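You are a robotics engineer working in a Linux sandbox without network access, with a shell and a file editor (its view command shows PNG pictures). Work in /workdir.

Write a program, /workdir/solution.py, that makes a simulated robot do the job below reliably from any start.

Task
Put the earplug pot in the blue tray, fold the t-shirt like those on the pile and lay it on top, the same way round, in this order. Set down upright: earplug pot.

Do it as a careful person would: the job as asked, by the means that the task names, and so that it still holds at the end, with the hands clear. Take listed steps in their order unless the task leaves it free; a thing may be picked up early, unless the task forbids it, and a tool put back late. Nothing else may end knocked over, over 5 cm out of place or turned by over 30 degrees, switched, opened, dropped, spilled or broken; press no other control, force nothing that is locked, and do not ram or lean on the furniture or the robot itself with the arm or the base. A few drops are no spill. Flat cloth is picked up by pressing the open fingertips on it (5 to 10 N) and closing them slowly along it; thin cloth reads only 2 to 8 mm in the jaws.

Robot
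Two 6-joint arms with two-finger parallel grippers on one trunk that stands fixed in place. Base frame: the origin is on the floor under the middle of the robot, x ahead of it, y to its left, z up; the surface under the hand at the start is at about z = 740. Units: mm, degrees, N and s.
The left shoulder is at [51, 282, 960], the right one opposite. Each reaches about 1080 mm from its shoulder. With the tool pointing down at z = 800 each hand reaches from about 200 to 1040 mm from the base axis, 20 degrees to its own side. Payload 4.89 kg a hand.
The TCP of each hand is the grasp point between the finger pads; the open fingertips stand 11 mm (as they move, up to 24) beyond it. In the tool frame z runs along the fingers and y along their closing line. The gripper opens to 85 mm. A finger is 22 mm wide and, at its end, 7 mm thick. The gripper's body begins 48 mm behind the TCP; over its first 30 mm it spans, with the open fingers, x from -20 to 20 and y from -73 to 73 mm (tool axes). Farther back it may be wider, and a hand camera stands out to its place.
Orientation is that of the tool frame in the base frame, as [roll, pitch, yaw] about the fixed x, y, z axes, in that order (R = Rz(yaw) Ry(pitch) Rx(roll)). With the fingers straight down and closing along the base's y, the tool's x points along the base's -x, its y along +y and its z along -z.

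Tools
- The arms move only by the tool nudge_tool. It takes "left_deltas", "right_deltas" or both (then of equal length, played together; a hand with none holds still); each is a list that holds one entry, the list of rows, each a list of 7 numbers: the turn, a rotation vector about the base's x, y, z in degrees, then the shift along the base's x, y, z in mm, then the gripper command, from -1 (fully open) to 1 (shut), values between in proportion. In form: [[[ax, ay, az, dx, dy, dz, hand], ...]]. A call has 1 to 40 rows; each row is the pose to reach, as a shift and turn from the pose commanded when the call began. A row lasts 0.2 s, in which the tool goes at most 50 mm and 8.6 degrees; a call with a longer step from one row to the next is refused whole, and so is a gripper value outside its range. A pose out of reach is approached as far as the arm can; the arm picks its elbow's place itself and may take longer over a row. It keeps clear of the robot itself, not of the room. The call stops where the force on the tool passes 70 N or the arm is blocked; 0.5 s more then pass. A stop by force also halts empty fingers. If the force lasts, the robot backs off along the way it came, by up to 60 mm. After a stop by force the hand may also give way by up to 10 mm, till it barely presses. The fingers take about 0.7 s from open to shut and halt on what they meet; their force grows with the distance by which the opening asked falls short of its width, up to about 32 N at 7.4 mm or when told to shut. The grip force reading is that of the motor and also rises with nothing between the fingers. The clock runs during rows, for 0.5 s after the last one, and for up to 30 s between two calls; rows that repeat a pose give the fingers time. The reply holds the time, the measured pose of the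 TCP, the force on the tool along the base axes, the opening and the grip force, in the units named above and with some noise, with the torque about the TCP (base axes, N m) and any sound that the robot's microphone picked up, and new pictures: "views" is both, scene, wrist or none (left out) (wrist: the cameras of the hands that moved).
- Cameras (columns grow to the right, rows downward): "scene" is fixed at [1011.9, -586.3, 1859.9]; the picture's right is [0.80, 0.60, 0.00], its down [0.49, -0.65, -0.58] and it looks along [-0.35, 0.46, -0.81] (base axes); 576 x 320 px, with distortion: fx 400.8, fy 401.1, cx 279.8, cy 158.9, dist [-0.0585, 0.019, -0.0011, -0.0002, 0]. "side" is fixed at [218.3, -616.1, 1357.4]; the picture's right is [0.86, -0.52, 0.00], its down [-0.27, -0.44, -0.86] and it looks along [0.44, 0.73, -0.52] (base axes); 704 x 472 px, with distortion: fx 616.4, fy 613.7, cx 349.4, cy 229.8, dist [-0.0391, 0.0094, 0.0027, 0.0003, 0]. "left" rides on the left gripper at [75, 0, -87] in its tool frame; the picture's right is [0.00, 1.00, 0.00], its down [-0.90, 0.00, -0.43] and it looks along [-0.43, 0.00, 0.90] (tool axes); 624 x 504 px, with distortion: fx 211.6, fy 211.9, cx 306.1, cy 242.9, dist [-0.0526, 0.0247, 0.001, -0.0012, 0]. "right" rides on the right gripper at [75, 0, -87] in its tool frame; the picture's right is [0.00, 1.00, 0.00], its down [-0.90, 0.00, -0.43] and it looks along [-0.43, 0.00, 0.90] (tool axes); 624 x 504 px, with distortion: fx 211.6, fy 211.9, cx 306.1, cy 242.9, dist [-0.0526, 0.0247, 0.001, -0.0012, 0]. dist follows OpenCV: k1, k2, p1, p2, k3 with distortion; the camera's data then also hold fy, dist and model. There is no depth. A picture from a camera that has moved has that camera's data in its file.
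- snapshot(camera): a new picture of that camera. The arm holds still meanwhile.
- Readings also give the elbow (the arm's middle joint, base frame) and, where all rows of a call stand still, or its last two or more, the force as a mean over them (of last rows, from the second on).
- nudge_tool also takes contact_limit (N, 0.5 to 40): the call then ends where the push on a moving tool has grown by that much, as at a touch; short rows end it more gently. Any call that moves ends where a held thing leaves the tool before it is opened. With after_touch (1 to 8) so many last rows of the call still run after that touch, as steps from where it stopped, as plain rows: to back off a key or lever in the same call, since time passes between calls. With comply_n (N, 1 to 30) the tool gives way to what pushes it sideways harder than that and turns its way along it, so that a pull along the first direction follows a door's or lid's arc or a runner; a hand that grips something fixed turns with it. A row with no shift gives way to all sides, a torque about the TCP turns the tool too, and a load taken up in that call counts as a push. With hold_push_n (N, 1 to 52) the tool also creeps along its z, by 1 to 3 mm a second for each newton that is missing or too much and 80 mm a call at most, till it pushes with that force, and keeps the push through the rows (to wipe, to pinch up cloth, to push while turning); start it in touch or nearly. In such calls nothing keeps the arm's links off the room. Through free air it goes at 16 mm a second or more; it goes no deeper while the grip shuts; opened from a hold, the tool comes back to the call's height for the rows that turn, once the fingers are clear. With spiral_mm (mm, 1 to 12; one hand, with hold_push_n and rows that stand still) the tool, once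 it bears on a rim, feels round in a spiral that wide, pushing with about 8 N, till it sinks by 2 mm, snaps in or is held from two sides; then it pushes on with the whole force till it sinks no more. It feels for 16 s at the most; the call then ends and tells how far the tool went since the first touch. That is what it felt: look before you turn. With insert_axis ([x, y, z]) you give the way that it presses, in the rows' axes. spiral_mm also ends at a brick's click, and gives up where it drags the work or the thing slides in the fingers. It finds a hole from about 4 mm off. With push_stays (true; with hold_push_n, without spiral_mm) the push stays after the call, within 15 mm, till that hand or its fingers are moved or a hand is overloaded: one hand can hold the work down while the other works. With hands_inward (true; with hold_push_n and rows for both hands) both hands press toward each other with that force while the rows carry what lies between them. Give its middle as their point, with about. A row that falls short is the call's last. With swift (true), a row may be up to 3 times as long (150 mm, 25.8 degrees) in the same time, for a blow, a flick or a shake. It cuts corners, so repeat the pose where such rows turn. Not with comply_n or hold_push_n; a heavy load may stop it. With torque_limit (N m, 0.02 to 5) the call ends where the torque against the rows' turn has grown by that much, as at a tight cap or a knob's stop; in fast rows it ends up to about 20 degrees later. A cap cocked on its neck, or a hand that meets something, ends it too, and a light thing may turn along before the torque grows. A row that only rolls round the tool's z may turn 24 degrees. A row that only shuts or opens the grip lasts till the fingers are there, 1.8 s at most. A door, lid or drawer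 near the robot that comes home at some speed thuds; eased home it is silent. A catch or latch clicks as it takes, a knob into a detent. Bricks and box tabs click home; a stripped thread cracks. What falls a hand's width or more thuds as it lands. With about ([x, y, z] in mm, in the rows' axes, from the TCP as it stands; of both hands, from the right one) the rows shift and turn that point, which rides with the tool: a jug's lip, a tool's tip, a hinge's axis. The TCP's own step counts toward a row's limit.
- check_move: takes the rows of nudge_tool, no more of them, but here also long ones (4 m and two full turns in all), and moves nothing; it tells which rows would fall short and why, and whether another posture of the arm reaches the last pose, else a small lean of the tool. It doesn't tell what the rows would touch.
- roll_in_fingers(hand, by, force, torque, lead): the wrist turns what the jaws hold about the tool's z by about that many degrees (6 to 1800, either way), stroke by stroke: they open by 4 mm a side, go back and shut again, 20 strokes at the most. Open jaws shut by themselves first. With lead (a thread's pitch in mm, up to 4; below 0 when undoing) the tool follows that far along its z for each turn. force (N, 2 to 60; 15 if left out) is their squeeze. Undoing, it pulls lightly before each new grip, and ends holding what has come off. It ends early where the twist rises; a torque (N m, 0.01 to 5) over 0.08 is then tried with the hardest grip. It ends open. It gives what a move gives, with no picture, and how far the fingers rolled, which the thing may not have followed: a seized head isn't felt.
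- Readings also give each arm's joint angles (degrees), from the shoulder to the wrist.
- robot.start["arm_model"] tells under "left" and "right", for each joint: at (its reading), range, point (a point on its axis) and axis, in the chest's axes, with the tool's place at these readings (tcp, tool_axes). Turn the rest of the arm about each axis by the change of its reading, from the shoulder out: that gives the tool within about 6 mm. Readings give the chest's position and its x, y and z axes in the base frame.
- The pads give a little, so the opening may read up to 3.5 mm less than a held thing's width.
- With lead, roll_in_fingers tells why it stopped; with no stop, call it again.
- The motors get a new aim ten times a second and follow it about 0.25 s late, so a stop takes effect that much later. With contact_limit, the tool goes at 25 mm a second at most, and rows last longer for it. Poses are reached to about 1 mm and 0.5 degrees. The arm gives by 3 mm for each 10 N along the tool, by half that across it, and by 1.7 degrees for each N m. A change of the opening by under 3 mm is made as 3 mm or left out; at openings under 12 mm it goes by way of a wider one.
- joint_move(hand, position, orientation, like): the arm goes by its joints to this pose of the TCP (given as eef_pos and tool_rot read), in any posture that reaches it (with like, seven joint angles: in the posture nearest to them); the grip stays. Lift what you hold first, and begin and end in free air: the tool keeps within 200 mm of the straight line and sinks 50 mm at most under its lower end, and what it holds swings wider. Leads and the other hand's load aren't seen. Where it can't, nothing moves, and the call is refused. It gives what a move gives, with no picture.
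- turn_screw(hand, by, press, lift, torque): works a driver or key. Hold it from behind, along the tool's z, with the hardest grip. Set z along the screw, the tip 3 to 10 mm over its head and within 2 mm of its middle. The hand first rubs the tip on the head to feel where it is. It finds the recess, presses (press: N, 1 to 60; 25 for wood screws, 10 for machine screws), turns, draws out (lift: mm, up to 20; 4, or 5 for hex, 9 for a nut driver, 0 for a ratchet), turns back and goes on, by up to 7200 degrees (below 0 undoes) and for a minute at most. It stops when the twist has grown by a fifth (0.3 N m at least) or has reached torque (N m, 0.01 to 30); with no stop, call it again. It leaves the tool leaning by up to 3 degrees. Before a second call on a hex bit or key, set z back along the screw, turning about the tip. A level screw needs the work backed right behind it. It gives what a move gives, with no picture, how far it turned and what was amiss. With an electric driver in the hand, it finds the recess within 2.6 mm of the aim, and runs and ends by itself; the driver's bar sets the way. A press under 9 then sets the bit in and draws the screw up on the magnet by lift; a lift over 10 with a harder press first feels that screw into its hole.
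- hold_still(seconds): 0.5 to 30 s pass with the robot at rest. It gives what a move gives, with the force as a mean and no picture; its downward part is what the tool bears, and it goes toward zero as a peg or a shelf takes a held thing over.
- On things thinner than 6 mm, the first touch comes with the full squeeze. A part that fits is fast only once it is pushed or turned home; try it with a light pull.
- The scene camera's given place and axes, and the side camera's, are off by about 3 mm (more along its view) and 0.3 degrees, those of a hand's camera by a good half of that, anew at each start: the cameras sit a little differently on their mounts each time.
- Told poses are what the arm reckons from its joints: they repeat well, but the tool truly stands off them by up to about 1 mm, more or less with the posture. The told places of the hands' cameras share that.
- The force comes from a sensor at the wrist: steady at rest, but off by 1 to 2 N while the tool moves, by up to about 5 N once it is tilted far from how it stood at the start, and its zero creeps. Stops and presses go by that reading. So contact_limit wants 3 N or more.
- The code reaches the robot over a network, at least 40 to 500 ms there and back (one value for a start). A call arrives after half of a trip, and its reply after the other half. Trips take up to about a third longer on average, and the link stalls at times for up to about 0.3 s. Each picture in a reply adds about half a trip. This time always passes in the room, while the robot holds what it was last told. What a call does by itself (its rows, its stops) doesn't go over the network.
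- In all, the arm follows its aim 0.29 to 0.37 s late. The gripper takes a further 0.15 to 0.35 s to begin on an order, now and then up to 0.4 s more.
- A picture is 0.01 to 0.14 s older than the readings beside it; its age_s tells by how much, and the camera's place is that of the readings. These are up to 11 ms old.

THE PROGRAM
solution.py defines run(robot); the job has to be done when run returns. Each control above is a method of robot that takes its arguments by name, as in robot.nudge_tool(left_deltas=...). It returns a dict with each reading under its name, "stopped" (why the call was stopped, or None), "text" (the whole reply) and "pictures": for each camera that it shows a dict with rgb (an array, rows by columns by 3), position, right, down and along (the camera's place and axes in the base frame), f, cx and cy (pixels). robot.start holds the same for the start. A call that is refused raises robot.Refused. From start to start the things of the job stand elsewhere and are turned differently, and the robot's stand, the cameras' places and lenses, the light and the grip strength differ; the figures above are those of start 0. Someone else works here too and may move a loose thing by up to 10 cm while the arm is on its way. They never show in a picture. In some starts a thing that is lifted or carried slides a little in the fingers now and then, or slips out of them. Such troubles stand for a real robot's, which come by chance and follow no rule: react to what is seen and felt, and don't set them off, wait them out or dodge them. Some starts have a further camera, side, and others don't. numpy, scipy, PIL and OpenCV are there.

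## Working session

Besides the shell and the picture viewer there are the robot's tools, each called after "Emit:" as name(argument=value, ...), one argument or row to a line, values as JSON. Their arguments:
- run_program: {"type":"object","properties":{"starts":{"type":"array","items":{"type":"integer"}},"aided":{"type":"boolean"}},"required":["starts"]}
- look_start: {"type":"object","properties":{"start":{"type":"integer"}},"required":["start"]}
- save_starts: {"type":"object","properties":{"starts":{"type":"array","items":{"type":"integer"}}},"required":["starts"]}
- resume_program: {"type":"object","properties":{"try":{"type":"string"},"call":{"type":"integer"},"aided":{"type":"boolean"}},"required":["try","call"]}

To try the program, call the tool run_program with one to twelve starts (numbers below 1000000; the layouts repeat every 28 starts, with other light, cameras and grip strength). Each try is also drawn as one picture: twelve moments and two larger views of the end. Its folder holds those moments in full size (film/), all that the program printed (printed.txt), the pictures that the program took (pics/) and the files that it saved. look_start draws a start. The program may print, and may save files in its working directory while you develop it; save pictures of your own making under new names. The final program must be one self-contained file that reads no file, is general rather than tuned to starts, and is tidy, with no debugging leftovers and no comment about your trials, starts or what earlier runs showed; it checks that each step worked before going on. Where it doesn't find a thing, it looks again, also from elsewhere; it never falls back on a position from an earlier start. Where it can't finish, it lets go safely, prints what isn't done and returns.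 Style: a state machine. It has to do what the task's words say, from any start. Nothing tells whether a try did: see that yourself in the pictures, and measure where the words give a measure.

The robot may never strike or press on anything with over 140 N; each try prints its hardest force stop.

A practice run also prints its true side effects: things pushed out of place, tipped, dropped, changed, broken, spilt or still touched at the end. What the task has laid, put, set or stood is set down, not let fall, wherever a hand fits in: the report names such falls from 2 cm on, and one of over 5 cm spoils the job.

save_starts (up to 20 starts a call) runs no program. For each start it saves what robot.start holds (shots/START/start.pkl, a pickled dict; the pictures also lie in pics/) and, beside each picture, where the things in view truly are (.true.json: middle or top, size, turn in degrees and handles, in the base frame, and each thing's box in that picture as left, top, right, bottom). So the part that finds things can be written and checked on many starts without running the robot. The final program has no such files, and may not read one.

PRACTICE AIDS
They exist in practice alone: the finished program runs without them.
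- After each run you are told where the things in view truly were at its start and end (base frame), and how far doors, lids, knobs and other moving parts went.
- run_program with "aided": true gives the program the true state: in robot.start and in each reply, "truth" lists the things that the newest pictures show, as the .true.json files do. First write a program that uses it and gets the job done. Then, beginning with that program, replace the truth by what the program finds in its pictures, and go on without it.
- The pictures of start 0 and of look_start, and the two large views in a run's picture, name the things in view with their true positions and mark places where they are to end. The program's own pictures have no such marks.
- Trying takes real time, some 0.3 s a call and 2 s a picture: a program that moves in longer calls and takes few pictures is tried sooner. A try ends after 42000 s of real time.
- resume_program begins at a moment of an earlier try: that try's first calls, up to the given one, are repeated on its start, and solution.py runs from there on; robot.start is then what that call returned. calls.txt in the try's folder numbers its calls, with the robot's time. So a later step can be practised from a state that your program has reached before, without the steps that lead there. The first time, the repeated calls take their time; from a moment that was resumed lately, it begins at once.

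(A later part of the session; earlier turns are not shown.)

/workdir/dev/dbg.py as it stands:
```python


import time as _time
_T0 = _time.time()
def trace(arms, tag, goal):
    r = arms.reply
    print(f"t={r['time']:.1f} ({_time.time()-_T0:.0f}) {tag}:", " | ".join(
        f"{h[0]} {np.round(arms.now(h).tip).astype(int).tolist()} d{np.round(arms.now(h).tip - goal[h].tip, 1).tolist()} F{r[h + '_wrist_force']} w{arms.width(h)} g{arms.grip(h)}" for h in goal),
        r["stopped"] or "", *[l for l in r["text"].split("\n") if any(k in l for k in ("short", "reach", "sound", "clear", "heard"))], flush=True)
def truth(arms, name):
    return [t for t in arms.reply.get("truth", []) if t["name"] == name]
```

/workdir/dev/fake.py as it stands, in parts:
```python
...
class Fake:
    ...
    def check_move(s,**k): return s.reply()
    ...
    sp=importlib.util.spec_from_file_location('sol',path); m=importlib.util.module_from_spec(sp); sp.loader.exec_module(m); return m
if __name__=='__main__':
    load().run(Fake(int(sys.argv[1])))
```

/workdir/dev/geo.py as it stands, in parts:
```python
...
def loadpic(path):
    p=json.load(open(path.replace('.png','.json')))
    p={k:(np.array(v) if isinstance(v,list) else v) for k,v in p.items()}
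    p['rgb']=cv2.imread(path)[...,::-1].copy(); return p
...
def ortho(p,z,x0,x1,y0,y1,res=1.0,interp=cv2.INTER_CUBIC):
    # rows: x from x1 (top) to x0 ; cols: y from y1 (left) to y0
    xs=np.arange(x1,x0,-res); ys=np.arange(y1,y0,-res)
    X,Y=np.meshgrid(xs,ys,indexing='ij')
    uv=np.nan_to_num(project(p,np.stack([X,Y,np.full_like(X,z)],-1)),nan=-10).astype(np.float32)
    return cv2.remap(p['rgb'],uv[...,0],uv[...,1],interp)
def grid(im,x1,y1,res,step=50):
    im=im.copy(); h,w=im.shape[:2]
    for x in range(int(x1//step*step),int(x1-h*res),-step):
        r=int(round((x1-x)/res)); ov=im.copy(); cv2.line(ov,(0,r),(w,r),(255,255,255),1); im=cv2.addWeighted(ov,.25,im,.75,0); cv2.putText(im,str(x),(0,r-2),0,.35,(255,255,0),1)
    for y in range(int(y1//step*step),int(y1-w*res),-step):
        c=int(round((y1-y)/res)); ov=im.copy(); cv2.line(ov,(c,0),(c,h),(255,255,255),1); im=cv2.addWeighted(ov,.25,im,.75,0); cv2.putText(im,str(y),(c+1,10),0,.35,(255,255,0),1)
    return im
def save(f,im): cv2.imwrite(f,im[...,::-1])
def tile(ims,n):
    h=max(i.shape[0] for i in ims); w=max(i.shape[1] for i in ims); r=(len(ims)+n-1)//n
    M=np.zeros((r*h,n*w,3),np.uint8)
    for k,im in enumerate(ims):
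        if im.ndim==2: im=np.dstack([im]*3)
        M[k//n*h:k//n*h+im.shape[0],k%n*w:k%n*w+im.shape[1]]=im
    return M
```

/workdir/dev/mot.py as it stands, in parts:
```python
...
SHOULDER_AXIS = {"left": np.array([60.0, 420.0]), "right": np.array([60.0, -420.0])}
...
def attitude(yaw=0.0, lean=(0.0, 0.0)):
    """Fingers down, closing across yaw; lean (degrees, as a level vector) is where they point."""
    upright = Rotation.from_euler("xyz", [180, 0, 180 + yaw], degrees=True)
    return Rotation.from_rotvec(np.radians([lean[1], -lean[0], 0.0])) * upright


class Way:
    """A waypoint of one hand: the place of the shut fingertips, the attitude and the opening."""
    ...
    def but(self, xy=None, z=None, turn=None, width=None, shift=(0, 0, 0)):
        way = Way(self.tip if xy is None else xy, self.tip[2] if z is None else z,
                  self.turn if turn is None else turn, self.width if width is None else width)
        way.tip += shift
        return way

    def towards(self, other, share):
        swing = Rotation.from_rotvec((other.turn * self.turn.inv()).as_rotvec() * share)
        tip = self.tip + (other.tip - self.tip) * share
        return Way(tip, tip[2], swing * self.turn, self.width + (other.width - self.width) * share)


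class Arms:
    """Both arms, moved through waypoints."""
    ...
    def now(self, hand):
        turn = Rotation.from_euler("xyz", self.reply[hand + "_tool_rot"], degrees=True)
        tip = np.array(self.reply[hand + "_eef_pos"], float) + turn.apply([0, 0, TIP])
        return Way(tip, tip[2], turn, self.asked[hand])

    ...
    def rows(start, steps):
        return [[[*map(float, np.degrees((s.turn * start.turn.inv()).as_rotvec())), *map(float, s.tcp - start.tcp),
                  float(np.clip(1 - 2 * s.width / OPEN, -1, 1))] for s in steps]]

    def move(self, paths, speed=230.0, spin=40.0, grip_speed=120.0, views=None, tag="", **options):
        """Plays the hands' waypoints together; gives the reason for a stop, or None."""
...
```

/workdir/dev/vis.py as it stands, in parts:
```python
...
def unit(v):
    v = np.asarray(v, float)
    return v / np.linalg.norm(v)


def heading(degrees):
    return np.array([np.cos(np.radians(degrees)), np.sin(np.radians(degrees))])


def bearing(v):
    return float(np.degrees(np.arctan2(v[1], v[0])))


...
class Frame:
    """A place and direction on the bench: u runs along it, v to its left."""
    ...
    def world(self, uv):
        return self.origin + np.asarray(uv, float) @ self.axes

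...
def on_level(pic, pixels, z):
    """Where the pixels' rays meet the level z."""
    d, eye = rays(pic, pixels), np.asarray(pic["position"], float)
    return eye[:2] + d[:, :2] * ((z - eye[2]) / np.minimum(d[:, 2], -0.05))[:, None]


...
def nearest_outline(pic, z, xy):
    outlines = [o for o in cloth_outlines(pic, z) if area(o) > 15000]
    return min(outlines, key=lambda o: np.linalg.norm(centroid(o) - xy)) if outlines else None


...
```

```bash
cd /workdir; ls runs; for r in $(ls -d runs/* | tail -2); do echo $r; cut -c1-330 $r/printed.txt; ls $r/pics | grep png | tr '\n' ' '; done
```

```text
002_start0
003_start0
003_start13
runs/003_start0
t=1.8 (8) look: l [588, 253, 1148] d[-0.5, 0.4, -0.5] F[0.1, -0.1, 0.0] w85.0 g0.0 | r [430, -148, 950] d[-0.2, 0.1, -0.5] F[0.2, -0.4, 0.5] w85.0 g0.0 
[322.93516425 235.92306339] 3.7958412681438136 182.08723092998605 499.0134909168198 {1: (array([378.39760583, 280.89077512]), array([280.4190662 , 221.05251181])), -1: (array([ 380.01085365, -279.60306755]), array([ 281.72329172, -218.8537498 ]))} 0.9371529084814012 [{'name': 'small t-shirt', 'centre': [587.0, 254.0, 742.0], 'co
t=5.3 (30) above: l [690, 8, 745] d[0.5, -0.7, 0.1] F[-0.2, -0.3, 0.2] w33.9 g0.0 | r [355, 64, 745] d[0.6, -0.5, 0.3] F[0.1, 0.3, 0.3] w34.3 g0.1 
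t=8.9 (172) pinch: l [696, 21, 742] d[-0.2, -0.9, -3.0] F[-0.4, -1.6, 6.5] w2.8 g3.3 | r [354, 80, 742] d[0.4, 0.5, -3.2] F[0.1, -1.4, 5.3] w3.1 g31.6 
t=12.8 (404) fold: l [680, 279, 750] d[-0.5, 1.2, -2.4] F[0.2, -0.4, 0.8] w2.1 g31.8 | r [346, 176, 750] d[-0.6, 0.1, -2.0] F[0.2, -0.6, 2.5] w3.1 g31.7 
t=16.4 (531) release: l [677, 319, 799] d[0.3, -0.0, -0.2] F[-0.1, -0.2, 0.4] w25.5 g0.0 | r [344, 215, 800] d[0.0, -0.7, -0.3] F[0.1, -0.2, -0.2] w25.9 g0.0 
t=19.3 (548) look: l [588, 252, 1150] d[-0.5, -0.4, 0.5] F[0.2, 0.0, 0.4] w85.0 g0.1 | r [430, -147, 950] d[-0.4, 0.5, -0.2] F[-0.5, 0.2, 0.5] w85.0 g0.0 
misfit 0.7680305282992226 [322.4376845  232.27646669] 3.6250058886893473 [{'name': 'small t-shirt', 'centre': [583.0, 281.0, 745.0], 'corners': [[812.0, 179.0, 745.0], [695.0, 532.0, 742.0], [315.0, 415.0, 742.0], [334.0, 133.0, 753.0]], 'top_z': 778.0, 'own_corners': [[332.0, 190.0, 757.0], [315.0, 415.0, 742.0], [695.0, 532.0,
t=23.6 (566) above: l [655, 506, 744] d[0.8, 0.2, -0.6] F[0.1, -0.4, 0.8] w33.9 g0.0 | r [321, 399, 745] d[0.2, -0.0, 0.0] F[0.0, -0.2, 0.0] w33.9 g0.2 
t=27.2 (654) pinch: l [664, 495, 742] d[0.4, 0.9, -2.3] F[-0.9, 1.2, 5.0] w2.8 g4.3 | r [336, 401, 745] d[-0.1, 1.6, 0.4] F[-1.8, -1.3, 6.1] w2.4 g9.6 
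t=31.1 (757) fold: l [680, 234, 750] d[-0.2, -0.8, -1.9] F[-0.7, 0.5, 2.2] w1.8 g31.8 | r [345, 286, 752] d[0.4, 0.4, 0.5] F[-0.5, 1.8, 8.1] w2.4 g9.8 
t=35.5 (873) release: l [683, 195, 800] d[-0.3, 0.4, -0.1] F[0.0, 0.0, 0.3] w25.5 g0.0 | r [348, 246, 798] d[0.1, -0.4, -4.8] F[-1.2, -0.4, -0.8] w26.2 g0.1 
t=39.4 (891) look: l [589, 252, 1149] d[0.0, -0.2, -0.4] F[-0.1, -0.1, 0.4] w85.0 g0.1 | r [429, -148, 950] d[-0.7, -0.5, 0.4] F[0.3, 0.0, 0.0] w85.0 g0.0 
[{'name': 'small t-shirt', 'centre': [585.0, 232.0, 748.0], 'corners': [[812.0, 166.0, 744.0], [794.0, 345.0, 750.0], [324.0, 288.0, 745.0], [337.0, 114.0, 753.0]], 'top_z': 782.0, 'own_corners': [[333.0, 171.0, 757.0], [342.0, 271.0, 764.0], [707.0, 205.0, 778.0], [712.0, 269.0, 758.0]], 'lies_open': 0.53, 'neck': [807.0, 252.0
000_left.png 000_right.png 000_scene.png 000_side.png 001_left.png 001_right.png 001_scene.png 003_left.png 003_right.png 005_left.png 005_right.png 005_scene.png 007_left.png 007_right.png 007_scene.png 009_left.png 009_right.png 011_left.png 011_right.png 011_scene.png 013_left.png 013_right.png 013_scene.png runs/003_start13
t=2.0 (10) look: l [687, 159, 1149] d[-0.1, 0.0, 0.1] F[0.9, 0.5, -0.3] w85.2 g0.0 | r [430, -241, 950] d[0.2, -0.1, -0.2] F[0.6, -0.2, 0.7] w85.2 g0.0 
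[425.29929104 157.40684953] 0.26470730536844594 181.63259157066994 496.000010381099 {1: (array([377.78829795, 278.16006779]), array([280.5383472 , 218.84925721])), -1: (array([ 377.96285484, -278.77819479]), array([ 281.78322216, -219.50991528]))} 0.9788114494435256 [{'name': 'small t-shirt', 'centre': [689.0, 161.0, 742.0], 'co
t=5.8 (32) above: l [776, -92, 745] d[0.1, -0.4, -0.3] F[1.1, 1.0, 0.5] w34.5 g0.0 | r [446, -15, 746] d[-0.2, 0.3, 0.5] F[0.4, -0.1, 0.8] w34.1 g0.0 
t=9.4 (160) pinch: l [783, -79, 742] d[-0.1, -0.5, -2.5] F[0.2, -1.1, 6.3] w2.9 g12.3 | r [446, 0, 742] d[0.3, -0.3, -3.2] F[1.3, -1.3, 4.9] w3.2 g31.8 
t=13.3 (402) fold: l [783, 177, 749] d[0.0, 0.5, -3.2] F[0.2, -2.2, 0.7] w2.9 g12.6 | r [445, 95, 750] d[-0.2, 0.3, -2.1] F[0.4, -0.2, -0.6] w3.2 g31.7 
t=17.2 (536) release: l [783, 188, 798] d[-0.4, 0.2, -0.4] F[0.4, -1.0, -0.5] w25.6 g0.0 | r [445, 106, 800] d[-0.3, 0.2, 0.0] F[0.5, -0.1, -0.9] w26.4 g0.0 
t=21.0 (548) look: l [688, 159, 1150] d[0.5, 0.0, 0.6] F[1.2, 0.0, 0.4] w85.2 g0.0 | r [430, -241, 949] d[0.3, -0.1, -0.6] F[0.3, 0.1, 0.0] w85.2 g0.1 
misfit 0.9145733577196523 [423.97235756 152.4360124 ] 0.18093490287455596 [{'name': 'small t-shirt', 'centre': [686.0, 189.0, 744.0], 'corners': [[902.0, 68.0, 743.0], [814.0, 431.0, 742.0], [427.0, 336.0, 742.0], [429.0, 56.0, 753.0]], 'top_z': 765.0, 'own_corners': [[429.0, 106.0, 757.0], [427.0, 336.0, 742.0], [814.0, 431.0, 
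t=26.2 (577) above: l [772, 403, 745] d[0.1, 0.0, -0.1] F[1.2, 0.3, -0.1] w34.1 g0.0 | r [443, 326, 745] d[0.0, 0.4, 0.2] F[0.8, -0.1, 0.7] w34.1 g0.0 
t=29.9 (666) pinch: l [780, 391, 742] d[0.5, 0.2, -2.9] F[-0.4, 1.6, 5.8] w4.0 g31.8 | r [444, 312, 742] d[0.2, 1.2, -3.0] F[0.4, 1.6, 5.7] w2.9 g31.5 
t=33.7 (766) fold: l [781, 136, 750] d[-0.3, 0.0, -1.6] F[0.6, 3.1, 2.4] w3.6 g31.7 | r [444, 214, 750] d[-0.2, -1.2, -1.8] F[2.2, -0.6, 2.2] w2.9 g31.7 
t=37.5 (847) release: l [781, 106, 800] d[-0.0, 0.0, -0.8] F[2.1, 0.9, 1.0] w25.6 g0.1 | r [444, 183, 799] d[0.3, -0.4, -0.9] F[1.8, -0.8, 1.4] w25.6 g0.0 
t=40.5 (866) look: l [687, 158, 1149] d[-0.2, -0.4, -0.1] F[1.0, 0.0, -0.3] w85.2 g0.1 | r [430, -241, 950] d[-0.0, 0.6, -0.3] F[0.2, 0.1, -0.1] w85.2 g0.0 
[{'name': 'small t-shirt', 'centre': [682.0, 136.0, 747.0], 'corners': [[892.0, 34.0, 752.0], [900.0, 228.0, 751.0], [427.0, 243.0, 753.0], [424.0, 42.0, 752.0]], 'top_z': 774.0, 'own_corners': [[425.0, 92.0, 756.0], [430.0, 187.0, 756.0], [808.0, 92.0, 768.0], [810.0, 175.0, 748.0]], 'lies_open': 0.56, 'neck': [904.0, 135.0, 74
000_left.png 000_right.png 000_scene.png 000_side.png 001_left.png 001_right.png 001_scene.png 003_left.png 003_right.png 005_left.png 005_right.png 005_scene.png 007_left.png 007_right.png 007_scene.png 010_left.png 010_right.png 011_left.png 011_right.png 011_scene.png 013_left.png 013_right.png 013_scene.png 
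```

```bash
cd /workdir/dev; cat > top.py <<'E'
# usage: top.py out.png ncols  run:pic[:z] ...   (rectified view round the biggest cloth patch right under the camera)
import sys
from geo import *
import vis
def top(run,pic,z=748,half=(290,200),res=1.0,at=None):
    p=loadpic(f'/workdir/runs/{run}/pics/{pic}.png')
    if at is None:
        o=vis.nearest_outline(p,z,p['position'][:2]+[50,0]); c=(o.max(0)+o.min(0))/2
    else: c=np.array(at)
    c=np.round(c)
    im=grid(ortho(p,z,c[0]-half[0],c[0]+half[0],c[1]-half[1],c[1]+half[1],res),c[0]+half[0],c[1]+half[1],res)
    cv2.putText(im,f'{run} {pic}',(30,im.shape[0]-6),0,.45,(255,255,255),1)
    return im
if __name__=='__main__':
    ims=[]
    for a in sys.argv[3:]:
        a=a.split(':'); ims.append(top(a[0],a[1],*map(float,a[2:3])))
    save(sys.argv[1],tile(ims,int(sys.argv[2])))
E
python3 top.py o.png 4 003_start0:007_left 003_start0:013_left 003_start13:007_left 003_start13:013_left
python3 - <<'E'
from geo import *
ims=[]
for r,fs in (('003_start0',['003_left','003_right','005_left','005_right','009_left','009_right','011_left','011_right']),('003_start13',['003_left','003_right','005_left','005_right','010_left','010_right','011_left','011_right'])):
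    for f in fs:
        im=loadpic(f'../runs/{r}/pics/{f}.png')['rgb'][60:360,130:490].copy(); cv2.putText(im,r[4:]+' '+f,(5,290),0,.5,(255,255,255),1); ims.append(im)
save('o2.png',tile(ims,4))
E
```

```text
(no output)
```

View /workdir/dev/o.png

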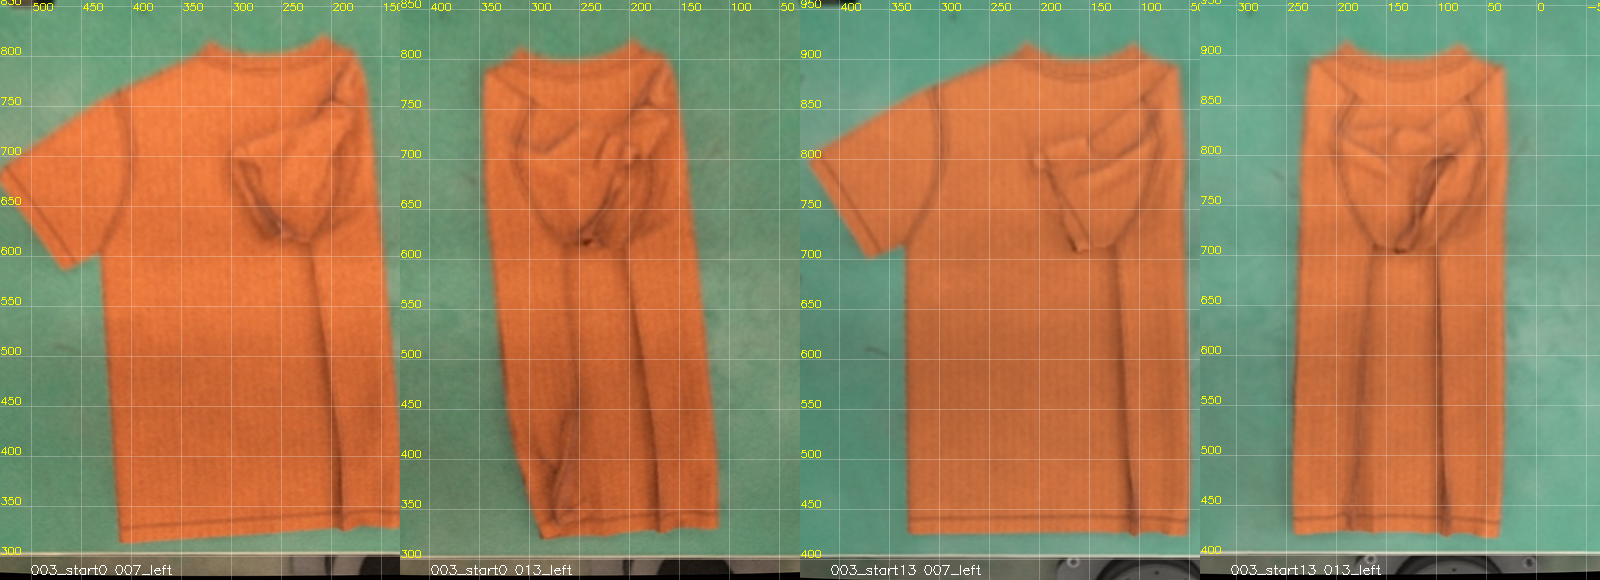

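View /workdir/dev/o2.png

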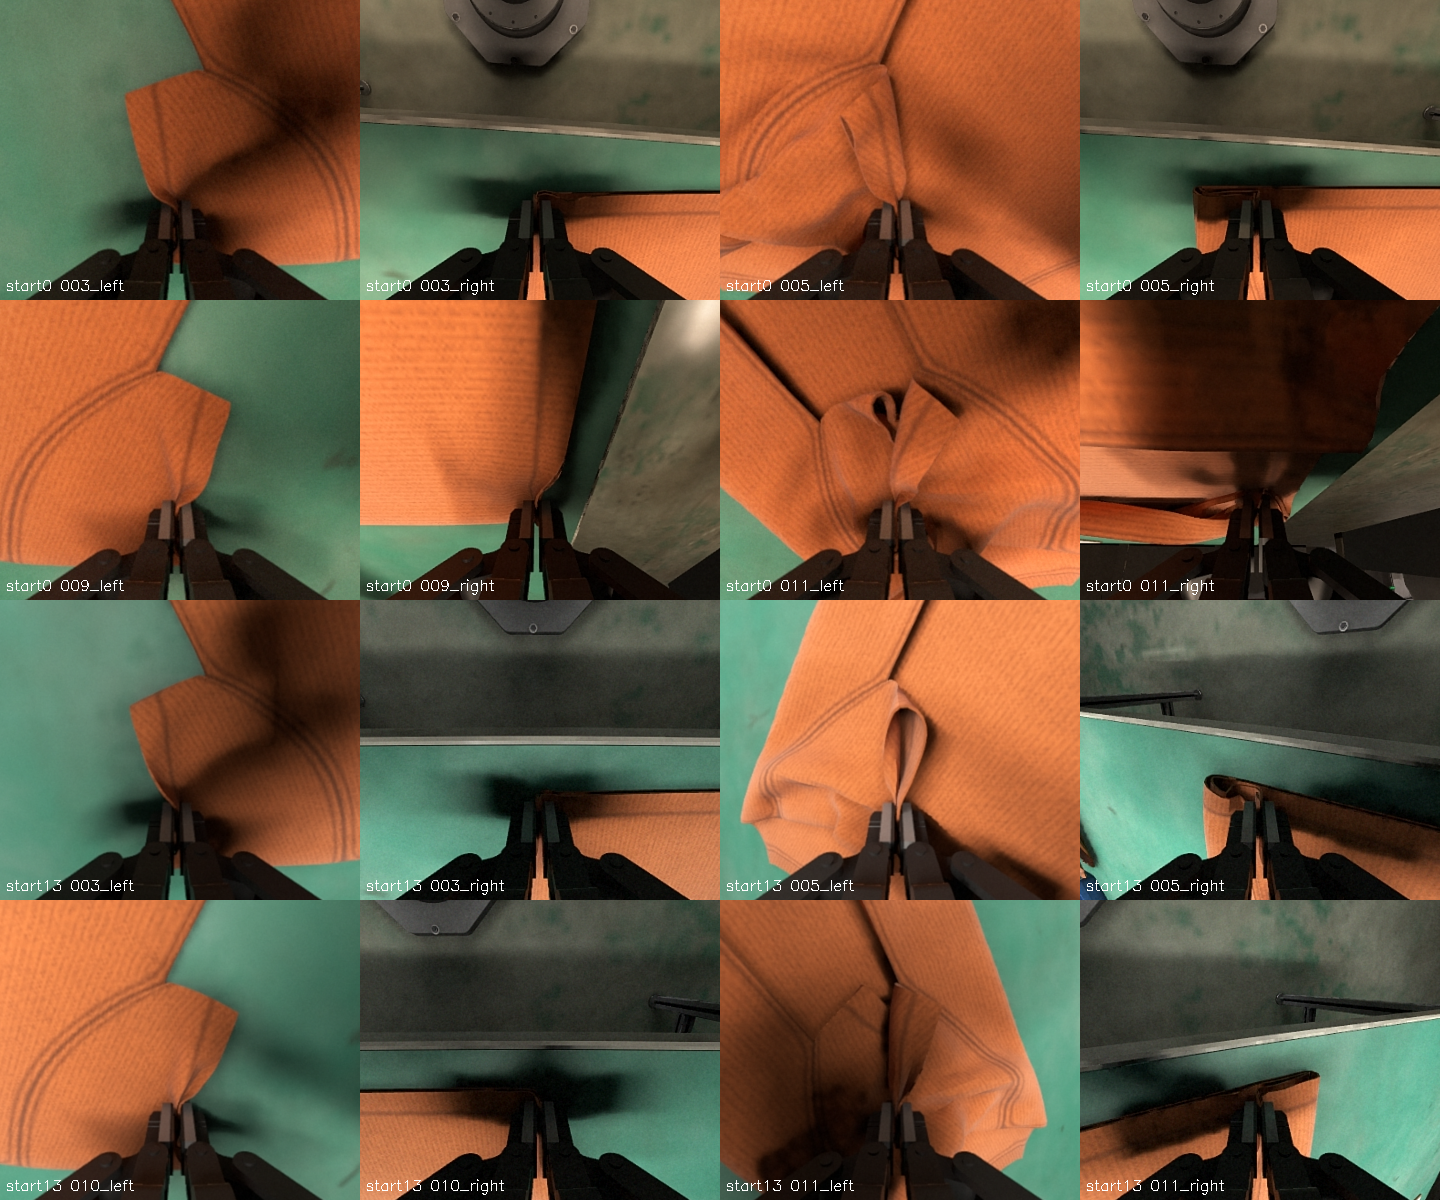

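```bash
cd /workdir/dev; cat > reach.py <<'E'


def stretch(hand, way):
    """The distance from the shoulder to the first wrist joint that this waypoint asks of the arm."""
    tool = way.turn.apply([0, 0, 1.0])
    wrist = way.tcp - 142 * tool - [*SHOULDER_AXIS[hand], 960]
    aside = np.arcsin(min(1.0, 134 / np.linalg.norm(wrist[:2]))) * (1 if hand == "left" else -1)
    ahead = heading(bearing(wrist) + np.degrees(aside))
    back = unit(np.cross([-ahead[1], ahead[0], 0], tool))
    return float(np.hypot((wrist[:2] + 100 * back[:2]) @ ahead, wrist[2] + 100 * back[2]))
E
cat > e3.py <<'E'


def run(robot):
    arms = Arms(robot)
    log = open('log.txt', 'w')
    def check(tag, **ways):
        call = {}
        for h, w in ways.items():
            s = arms.now(h)
            call[h + '_deltas'] = arms.rows(s, [s.towards(w.but(z=max(w.tip[2], 900)), k / 4) for k in (1, 2, 3, 4)] + [w])
        try:
            r = robot.check_move(**call)
            txt = r['text']
            if tag == 'first': print(r.keys(), file=log)
        except Exception as e:
            txt = 'EXC ' + repr(e)
        print(tag, {h: round(stretch(h, w)) for h, w in ways.items()}, txt.replace('\n', ' ')[:520], file=log, flush=True)
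    check('first', right=Way((440, 410), 742, attitude(), 34))
    check('far', right=Way((440, 440), 742, attitude(), 34), left=Way((780, 500), 742, attitude(), 34))
    for x, y in ((385, -256), (365, -114), (400, -308), (470, -369)):
        for roll in (0, 20, 40):
            for ll, lr in ((20, 0), (12, 12)):
                check(f'pile {x} {y} roll {roll} lean {ll} {lr}', left=Way((x, y + 72), 812, attitude(-90, (roll, -ll)), 25), right=Way((x, y - 72), 812, attitude(90, (roll, lr)), 25))
    for gap in (110, 140, 165):
        for ll, lr in ((0, 0), (0, 15), (5, 20)):
            check(f'gap {gap} lean {ll} {lr}', left=Way((420, 200 + gap / 2), 745, attitude(-90, (0, -ll)), 34), right=Way((420, 200 - gap / 2), 745, attitude(90, (0, lr)), 34))
    for x in (280, 310, 340):
        check(f'near {x}', left=Way((x, 320), 745, attitude(-90, (7, -5)), 34), right=Way((x, 156), 745, attitude(90, (7, 20)), 34))
    for y in (-114, -369):
        check(f'hang {y}', left=Way((710, y + 72), 1050, attitude(-90, (0, -20)), 0), right=Way((710, y - 72), 1050, attitude(90, (0, 0)), 0))
E
cat vis.py mot.py reach.py dbg.py e3.py > ../solution.py; python3 fake.py 0; head -3 log.txt
```

```text
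dict_keys(['stopped', 'text', 'time', 'left_eef_pos', 'left_tool_rot', 'left_wrist_force', 'left_ft_torque', 'left_grip_width', 'left_grasp_force', 'left_joint angles', 'left_elbow', 'right_eef_pos', 'right_tool_rot', 'right_wrist_force', 'right_ft_torque', 'right_grip_width', 'right_grasp_force', 'right_joint angles', 'right_elbow', 'chest position', 'chest axes', 'pictures', 'arm_model'])
first {'right': 805} 
far {'right': 832, 'left': 614} 
```

Emit:
run_program(
  starts=[0],
  aided=true,
)

```text
start 0: the program ran to its end; ended at 8 s after 40 calls; force stops 0; side effects: none; picture: runs/004_start0/film.png
truly, at the start (base frame, mm): earplug pot middle [800.0, -77.0, 766.0], turned -107.0 degrees; tray top [749.0, -209.0, 744.0], turned -67.0 degrees; small t-shirt middle [587.0, 254.0, 742.0], its own corners (two of the hem, then the upper outer ends) [[340.0, 55.0, 742.0], [316.0, 419.0, 742.0], [695.0, 537.0, 743.0], [732.0, -11.0, 743.0]], the middle of its top edge [810.0, 270.0, 742.0], 100% lying open; folded t-shirt middle [497.0, -256.0, 792.0], turned -84.0 degrees; folded t-shirt middle [504.0, -244.0, 771.0], turned -83.0 degrees; folded t-shirt middle [499.0, -253.0, 750.0], turned -85.0 degrees; blue tray middle [749.0, -209.0, 757.0], turned -67.0 degrees
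truly, at the end (base frame, mm): earplug pot middle [800.0, -77.0, 766.0], turned -107.0 degrees; tray top [749.0, -209.0, 744.0], turned -67.0 degrees; small t-shirt middle [587.0, 254.0, 742.0], its own corners (two of the hem, then the upper outer ends) [[340.0, 55.0, 742.0], [316.0, 419.0, 742.0], [695.0, 537.0, 743.0], [732.0, -11.0, 743.0]], the middle of its top edge [810.0, 270.0, 742.0], 100% lying open; folded t-shirt middle [497.0, -256.0, 792.0], turned -84.0 degrees; folded t-shirt middle [504.0, -244.0, 771.0], turned -83.0 degrees; folded t-shirt middle [499.0, -253.0, 750.0], turned -85.0 degrees; blue tray middle [749.0, -209.0, 757.0], turned -67.0 degrees
```

```bash
cd /workdir; r=$(ls -d runs/* | tail -1); ls $r; cut -c1-420 $r/log.txt
```

```text
calls.txt
film
film.png
log.txt
pics
printed.txt
solution.py
dict_keys(['stopped', 'text', 'right hand would fall short', 'truth', 'pictures'])
first {'right': 805} right hand would fall short: row 3, 4, 5 (row 3: the arm would meet the other arm; short by 33.0 mm and 0.0 degrees; another posture of the arm reaches the last pose)
far {'right': 832, 'left': 614} left hand would fall short: row 5 (row 5: the arm would meet the other arm; short by 144.0 mm and 0.0 degrees; another posture of the arm reaches the last pose) right hand would fall short: row 4, 5 (row 4: joint 3 at its end (1 is at the shoulder); short by 51.0 mm and 0.0 degrees; no clear posture reaches the last pose from here; it does with the tool turned by [30.0, 0.0, 0.0] degre
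pile 385 -256 roll 0 lean 20 0 {'left': 526, 'right': 211} every row is in reach
pile 385 -256 roll 0 lean 12 12 {'left': 543, 'right': 203} every row is in reach
pile 385 -256 roll 20 lean 20 0 {'left': 510, 'right': 158} right hand would fall short: row 5 (row 5: the arm would meet the robot's body; short by 25.0 mm and 0.0 degrees; no clear posture reaches the last pose from here; it does with the tool turned by [0.0, -15.0, 0.0] degrees about the base axes)
pile 385 -256 roll 20 lean 12 12 {'left': 524, 'right': 146} right hand would fall short: row 5 (row 5: the arm would meet the robot's body; short by 44.0 mm and 0.0 degrees; no clear posture reaches the last pose from here; it does with the tool turned by [1.0, -15.0, -3.0] degrees about the base axes)
pile 385 -256 roll 40 lean 20 0 {'left': 512, 'right': 145} right hand would fall short: row 4, 5 (row 4: the arm would meet the robot's body; short by 33.0 mm and 12.0 degrees; no clear posture reaches the last pose from here; it does with the tool turned by [-11.0, 0.0, -10.0] degrees about the base axes)
pile 385 -256 roll 40 lean 12 12 {'left': 522, 'right': 131} right hand would fall short: row 4, 5 (row 4: the arm would meet the robot's body; short by 46.0 mm and 17.0 degrees; no clear posture reaches the last pose from here; it does with the tool turned by [-12.0, 1.0, -10.0] degrees about the base axes)
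pile 365 -114 roll 0 lean 20 0 {'left': 392, 'right': 261} every row is in reach
pile 365 -114 roll 0 lean 12 12 {'left': 409, 'right': 239} every row is in reach
pile 365 -114 roll 20 lean 20 0 {'left': 373, 'right': 220} every row is in reach
pile 365 -114 roll 20 lean 12 12 {'left': 386, 'right': 200} every row is in reach
pile 365 -114 roll 40 lean 20 0 {'left': 376, 'right': 213} every row is in reach
pile 365 -114 roll 40 lean 12 12 {'left': 384, 'right': 198} right hand would fall short: row 4, 5 (row 4: the arm would meet the robot's body; short by 13.0 mm and 5.0 degrees; another posture of the arm reaches the last pose)
pile 400 -308 roll 0 lean 20 0 {'left': 580, 'right': 216} every row is in reach
pile 400 -308 roll 0 lean 12 12 {'left': 597, 'right': 214} every row is in reach
pile 400 -308 roll 20 lean 20 0 {'left': 565, 'right': 160} right hand would fall short: row 5 (row 5: the arm would meet the robot's body; short by 22.0 mm and 0.0 degrees; no clear posture reaches the last pose from here; it does with the tool turned by [0.0, -15.0, 0.0] degrees about the base axes)
pile 400 -308 roll 20 lean 12 12 {'left': 578, 'right': 154} right hand would fall short: row 5 (row 5: the arm would meet the robot's body; short by 22.0 mm and 0.0 degrees; no clear posture reaches the last pose from here; it does with the tool turned by [1.0, -15.0, -3.0] degrees about the base axes)
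pile 400 -308 roll 40 lean 20 0 {'left': 566, 'right': 141} right hand would fall short: row 4, 5 (row 4: the arm would meet the robot's body; short by 40.0 mm and 13.0 degrees; no clear posture reaches the last pose from here; it does with the tool turned by [-11.0, 0.0, -10.0] degrees about the base axes)
pile 400 -308 roll 40 lean 12 12 {'left': 576, 'right': 129} right hand would fall short: row 4, 5 (row 4: the arm would meet the robot's body; short by 48.0 mm and 16.0 degrees; no clear posture reaches the last pose from here; it does with the tool turned by [-9.0, 11.0, -5.0] degrees about the base axes)
pile 470 -369 roll 0 lean 20 0 {'left': 669, 'right': 289} every row is in reach
pile 470 -369 roll 0 lean 12 12 {'left': 686, 'right': 293} every row is in reach
pile 470 -369 roll 20 lean 20 0 {'left': 652, 'right': 234} every row is in reach
pile 470 -369 roll 20 lean 12 12 {'left': 666, 'right': 234} every row is in reach
pile 470 -369 roll 40 lean 20 0 {'left': 651, 'right': 208} right hand would fall short: row 4, 5 (row 4: the arm would meet the robot's body; short by 4.0 mm and 1.0 degrees; another posture of the arm reaches the last pose)
pile 470 -369 roll 40 lean 12 12 {'left': 660, 'right': 203} right hand would fall short: row 5 (row 5: the arm would meet the robot's body; short by 77.0 mm and 0.0 degrees; no clear posture reaches the last pose from here; it does with the tool turned by [1.0, -15.0, -3.0] degrees about the base axes)
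gap 110 lean 0 0 {'left': 277, 'right': 559} every row is in reach
gap 110 lean 0 15 {'left': 277, 'right': 526} every row is in reach
gap 110 lean 5 20 {'left': 271, 'right': 518} every row is in reach
gap 140 lean 0 0 {'left': 271, 'right': 546} every row is in reach
gap 140 lean 0 15 {'left': 271, 'right': 514} every row is in reach
gap 140 lean 5 20 {'left': 265, 'right': 505} every row is in reach
gap 165 lean 0 0 {'left': 266, 'right': 535} every row is in reach
gap 165 lean 0 15 {'left': 266, 'right': 504} every row is in reach
gap 165 lean 5 20 {'left': 261, 'right': 495} every row is in reach
near 280 {'left': 94, 'right': 457} left hand would fall short: row 5 (row 5: the arm would meet the robot's body; short by 108.0 mm and 0.0 degrees; another posture of the arm reaches the last pose)
near 310 {'left': 122, 'right': 468} left hand would fall short: row 5 (row 5: the arm would meet the robot's body; short by 88.0 mm and 0.0 degrees; another posture of the arm reaches the last pose)
near 340 {'left': 152, 'right': 481} left hand would fall short: row 5 (row 5: the arm would meet the robot's body; short by 50.0 mm and 0.0 degrees; no clear posture reaches the last pose from here; it does with the tool turned by [0.0, 15.0, -1.0] degrees about the base axes)
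hang -114 {'left': 695, 'right': 632} every row is in reach
hang -369 {'left': 849, 'right': 594} left hand would fall short: row 4, 5 (row 4: joint 3 at its end (1 is at the shoulder); short by 51.0 mm and 9.0 degrees; no clear posture reaches the last pose from here; it does with the tool turned by [-21.0, -20.0, 7.0] degrees about the base axes)
```

```bash
cd /workdir/dev; cat > e3.py <<'E'


import re
def run(robot):
    arms = Arms(robot)
    log = open('log.txt', 'w')
    def check(**ways):
        call = {}
        for h, w in ways.items():
            s = arms.now(h)
            call[h + '_deltas'] = arms.rows(s, [s.towards(w.but(z=max(w.tip[2], 870)), k / 3) for k in (1, 2, 3)] + [w])
        txt = robot.check_move(**call)['text']
        bad = re.findall(r'(left|right) hand would fall short: row [\d, ]+\(row (\d): ([^;]*); short by ([\d.]+)', txt)
        return ','.join(f"{b[0][0]}{b[1]}{'O' if 'other' in b[2] else 'B' if 'body' in b[2] else 'J'}{float(b[3]):.0f}" for b in bad) or 'ok'
    arms.move({'left': [Way((750, 380), 900, attitude(31), 34)], 'right': [Way((420, 100), 900, attitude(), 34), Way((420, 250), 900, attitude(), 34)]})
    for yaw in (-4, 4, 12):
        for x in (340, 400, 460, 520):
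            out = []
            for y in (330, 355, 380, 405):
                fr = Frame((x, y), yaw)
                ws = dict(right=Way((x, y), 742, attitude(yaw), 34), left=Way(fr.world((329, 77)), 742, attitude(yaw + 31), 34))
                out.append(f"{y}:{stretch('right', ws['right']):.0f} {check(**ws)}")
            print('side yaw', yaw, 'x', x, ' | '.join(out), file=log, flush=True)
    arms.move({'left': [Way((750, 380), 900, attitude(-60), 34), Way((480, 300), 900, attitude(-90), 34)], 'right': [Way((480, 100), 900, attitude(90), 34)]})
    for y in (240, 280, 320):
        for lean in ((0, 0), (6, 0), (6, 15)):
            out = []
            for x in (310, 330, 350, 370):
                ws = dict(left=Way((x, y), 742, attitude(-90, lean), 34), right=Way((x, y - 160), 742, attitude(90, (lean[0], 15)), 34))
                out.append(f"{x}:{stretch('left', ws['left']):.0f} {check(**ws)}")
            print('hem y', y, lean, ' | '.join(out), file=log, flush=True)
    arms.move({'left': [Way((500, -150), 950, attitude(-90), 34)], 'right': [Way((500, -330), 950, attitude(90), 34)]})
    for x, y in ((360, -330), (385, -330), (385, -400), (420, -400)):
        for lat in (0, -12):
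            out = []
            for roll in (0, 10, 20, 30):
                ws = dict(right=Way((x, y), 812, attitude(90, (roll, lat)), 25), left=Way((x, y + 144), 812, attitude(-90, (roll, -15)), 25))
                out.append(f"{roll}:{stretch('right', ws['right']):.0f} {check(**ws)}")
            print('pile', x, y, lat, ' | '.join(out), file=log, flush=True)
E
cat vis.py mot.py reach.py dbg.py e3.py > ../solution.py; python3 fake.py 0 >/dev/null; head -2 log.txt
```

```text
side yaw -4 x 340 330:691 ok | 355:715 ok | 380:739 ok | 405:763 ok
side yaw -4 x 400 330:714 ok | 355:737 ok | 380:761 ok | 405:784 ok
```

Emit:
run_program(
  starts=[0],
  aided=true,
)

```text
start 0: the program ran to its end; ended at 36 s after 119 calls; force stops 0; side effects: none; picture: runs/005_start0/film.png
truly, at the start (base frame, mm): earplug pot middle [800.0, -77.0, 766.0], turned -107.0 degrees; tray top [749.0, -209.0, 744.0], turned -67.0 degrees; small t-shirt middle [587.0, 254.0, 742.0], its own corners (two of the hem, then the upper outer ends) [[340.0, 55.0, 742.0], [316.0, 419.0, 742.0], [695.0, 537.0, 743.0], [732.0, -11.0, 743.0]], the middle of its top edge [810.0, 270.0, 742.0], 100% lying open; folded t-shirt middle [497.0, -256.0, 792.0], turned -84.0 degrees; folded t-shirt middle [504.0, -244.0, 771.0], turned -83.0 degrees; folded t-shirt middle [499.0, -253.0, 750.0], turned -85.0 degrees; blue tray middle [749.0, -209.0, 757.0], turned -67.0 degrees
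truly, at the end (base frame, mm): earplug pot middle [800.0, -77.0, 766.0], turned -107.0 degrees; tray top [749.0, -209.0, 744.0], turned -67.0 degrees; small t-shirt middle [587.0, 254.0, 742.0], its own corners (two of the hem, then the upper outer ends) [[340.0, 55.0, 742.0], [316.0, 419.0, 742.0], [695.0, 537.0, 743.0], [732.0, -11.0, 743.0]], the middle of its top edge [810.0, 270.0, 742.0], 100% lying open; folded t-shirt middle [497.0, -256.0, 792.0], turned -84.0 degrees; folded t-shirt middle [504.0, -244.0, 771.0], turned -83.0 degrees; folded t-shirt middle [499.0, -253.0, 750.0], turned -85.0 degrees; blue tray middle [749.0, -209.0, 757.0], turned -67.0 degrees
t=3.3 (9) : l [750, 380, 900] d[-0.2, 0.0, -0.1] F[-0.3, -0.2, -0.1] w33.9 g0.1 | r [420, 250, 900] d[-0.0, -0.0, 0.2] F[0.1, -0.9, 0.2] w33.9 g0.0 
t=18.0 (59) : l [480, 300, 900] d[-0.3, -0.4, -0.1] F[0.0, -0.5, 0.0] w33.9 g0.0 | r [480, 100, 900] d[-0.0, -0.2, -0.4] F[0.2, -0.1, 0.3] w33.9 g0.1 
t=29.1 (103) : l [501, -149, 950] d[1.3, 0.9, 0.2] F[0.1, -0.1, 0.5] w33.9 g0.1 | r [500, -330, 950] d[-0.3, 0.2, 0.1] F[0.0, -0.2, 0.5] w33.9 g0.0
```

```bash
cd /workdir; r=$(ls -d runs/* | tail -1); cut -c1-420 $r/log.txt
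```

```text
side yaw -4 x 340 330:691 ok | 355:715 ok | 380:739 ok | 405:763 ok
side yaw -4 x 400 330:714 ok | 355:737 ok | 380:761 ok | 405:784 ok
side yaw -4 x 460 330:741 ok | 355:764 ok | 380:786 ok | 405:809 r3J8
side yaw -4 x 520 330:771 ok | 355:793 ok | 380:815 l3O4,r3J15 | 405:837 l3O15,r3J37
side yaw 4 x 340 330:691 ok | 355:715 ok | 380:739 ok | 405:763 ok
side yaw 4 x 400 330:714 ok | 355:737 ok | 380:761 ok | 405:784 ok
side yaw 4 x 460 330:741 ok | 355:764 ok | 380:786 ok | 405:809 r3J8
side yaw 4 x 520 330:771 ok | 355:793 ok | 380:815 r3J15 | 405:837 l4O116,r3J37
side yaw 12 x 340 330:691 ok | 355:715 ok | 380:739 ok | 405:763 ok
side yaw 12 x 400 330:714 ok | 355:737 ok | 380:761 ok | 405:784 ok
side yaw 12 x 460 330:741 ok | 355:764 ok | 380:786 ok | 405:809 r3J8
side yaw 12 x 520 330:771 ok | 355:793 ok | 380:815 r3J15 | 405:837 l4O51,r3J37
hem y 240 (0, 0) 310:185 ok | 330:202 ok | 350:220 ok | 370:238 ok
hem y 240 (6, 0) 310:174 ok | 330:191 ok | 350:208 ok | 370:226 ok
hem y 240 (6, 15) 310:202 ok | 330:218 ok | 350:234 ok | 370:250 ok
hem y 280 (0, 0) 310:162 ok | 330:181 ok | 350:200 ok | 370:219 ok
hem y 280 (6, 0) 310:151 l4B43 | 330:169 ok | 350:187 ok | 370:206 ok
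hem y 280 (6, 15) 310:176 ok | 330:193 ok | 350:210 ok | 370:228 ok
hem y 320 (0, 0) 310:143 l4B17 | 330:163 ok | 350:183 ok | 370:204 ok
hem y 320 (6, 0) 310:132 l4B76 | 330:151 l4B44 | 350:170 ok | 370:190 ok
hem y 320 (6, 15) 310:154 ok | 330:172 ok | 350:191 ok | 370:209 ok
pile 360 -330 0 0:184 ok | 10:154 ok | 20:130 r4B57 | 30:119 r3B29
pile 360 -330 -12 0:196 ok | 10:169 ok | 20:148 r4B24 | 30:138 r3B18
pile 385 -330 0 0:210 ok | 10:181 ok | 20:157 r4B25 | 30:144 r3B17
pile 385 -330 -12 0:222 ok | 10:194 ok | 20:173 ok | 30:162 r3B6
pile 385 -400 0 0:198 ok | 10:166 ok | 20:140 r4B47 | 30:124 r3B25
pile 385 -400 -12 0:201 ok | 10:173 ok | 20:151 r4B42 | 30:139 r3B22
pile 420 -400 0 0:235 ok | 10:205 ok | 20:180 ok | 30:163 r3B9
pile 420 -400 -12 0:239 ok | 10:211 ok | 20:188 ok | 30:175 r3B6
```

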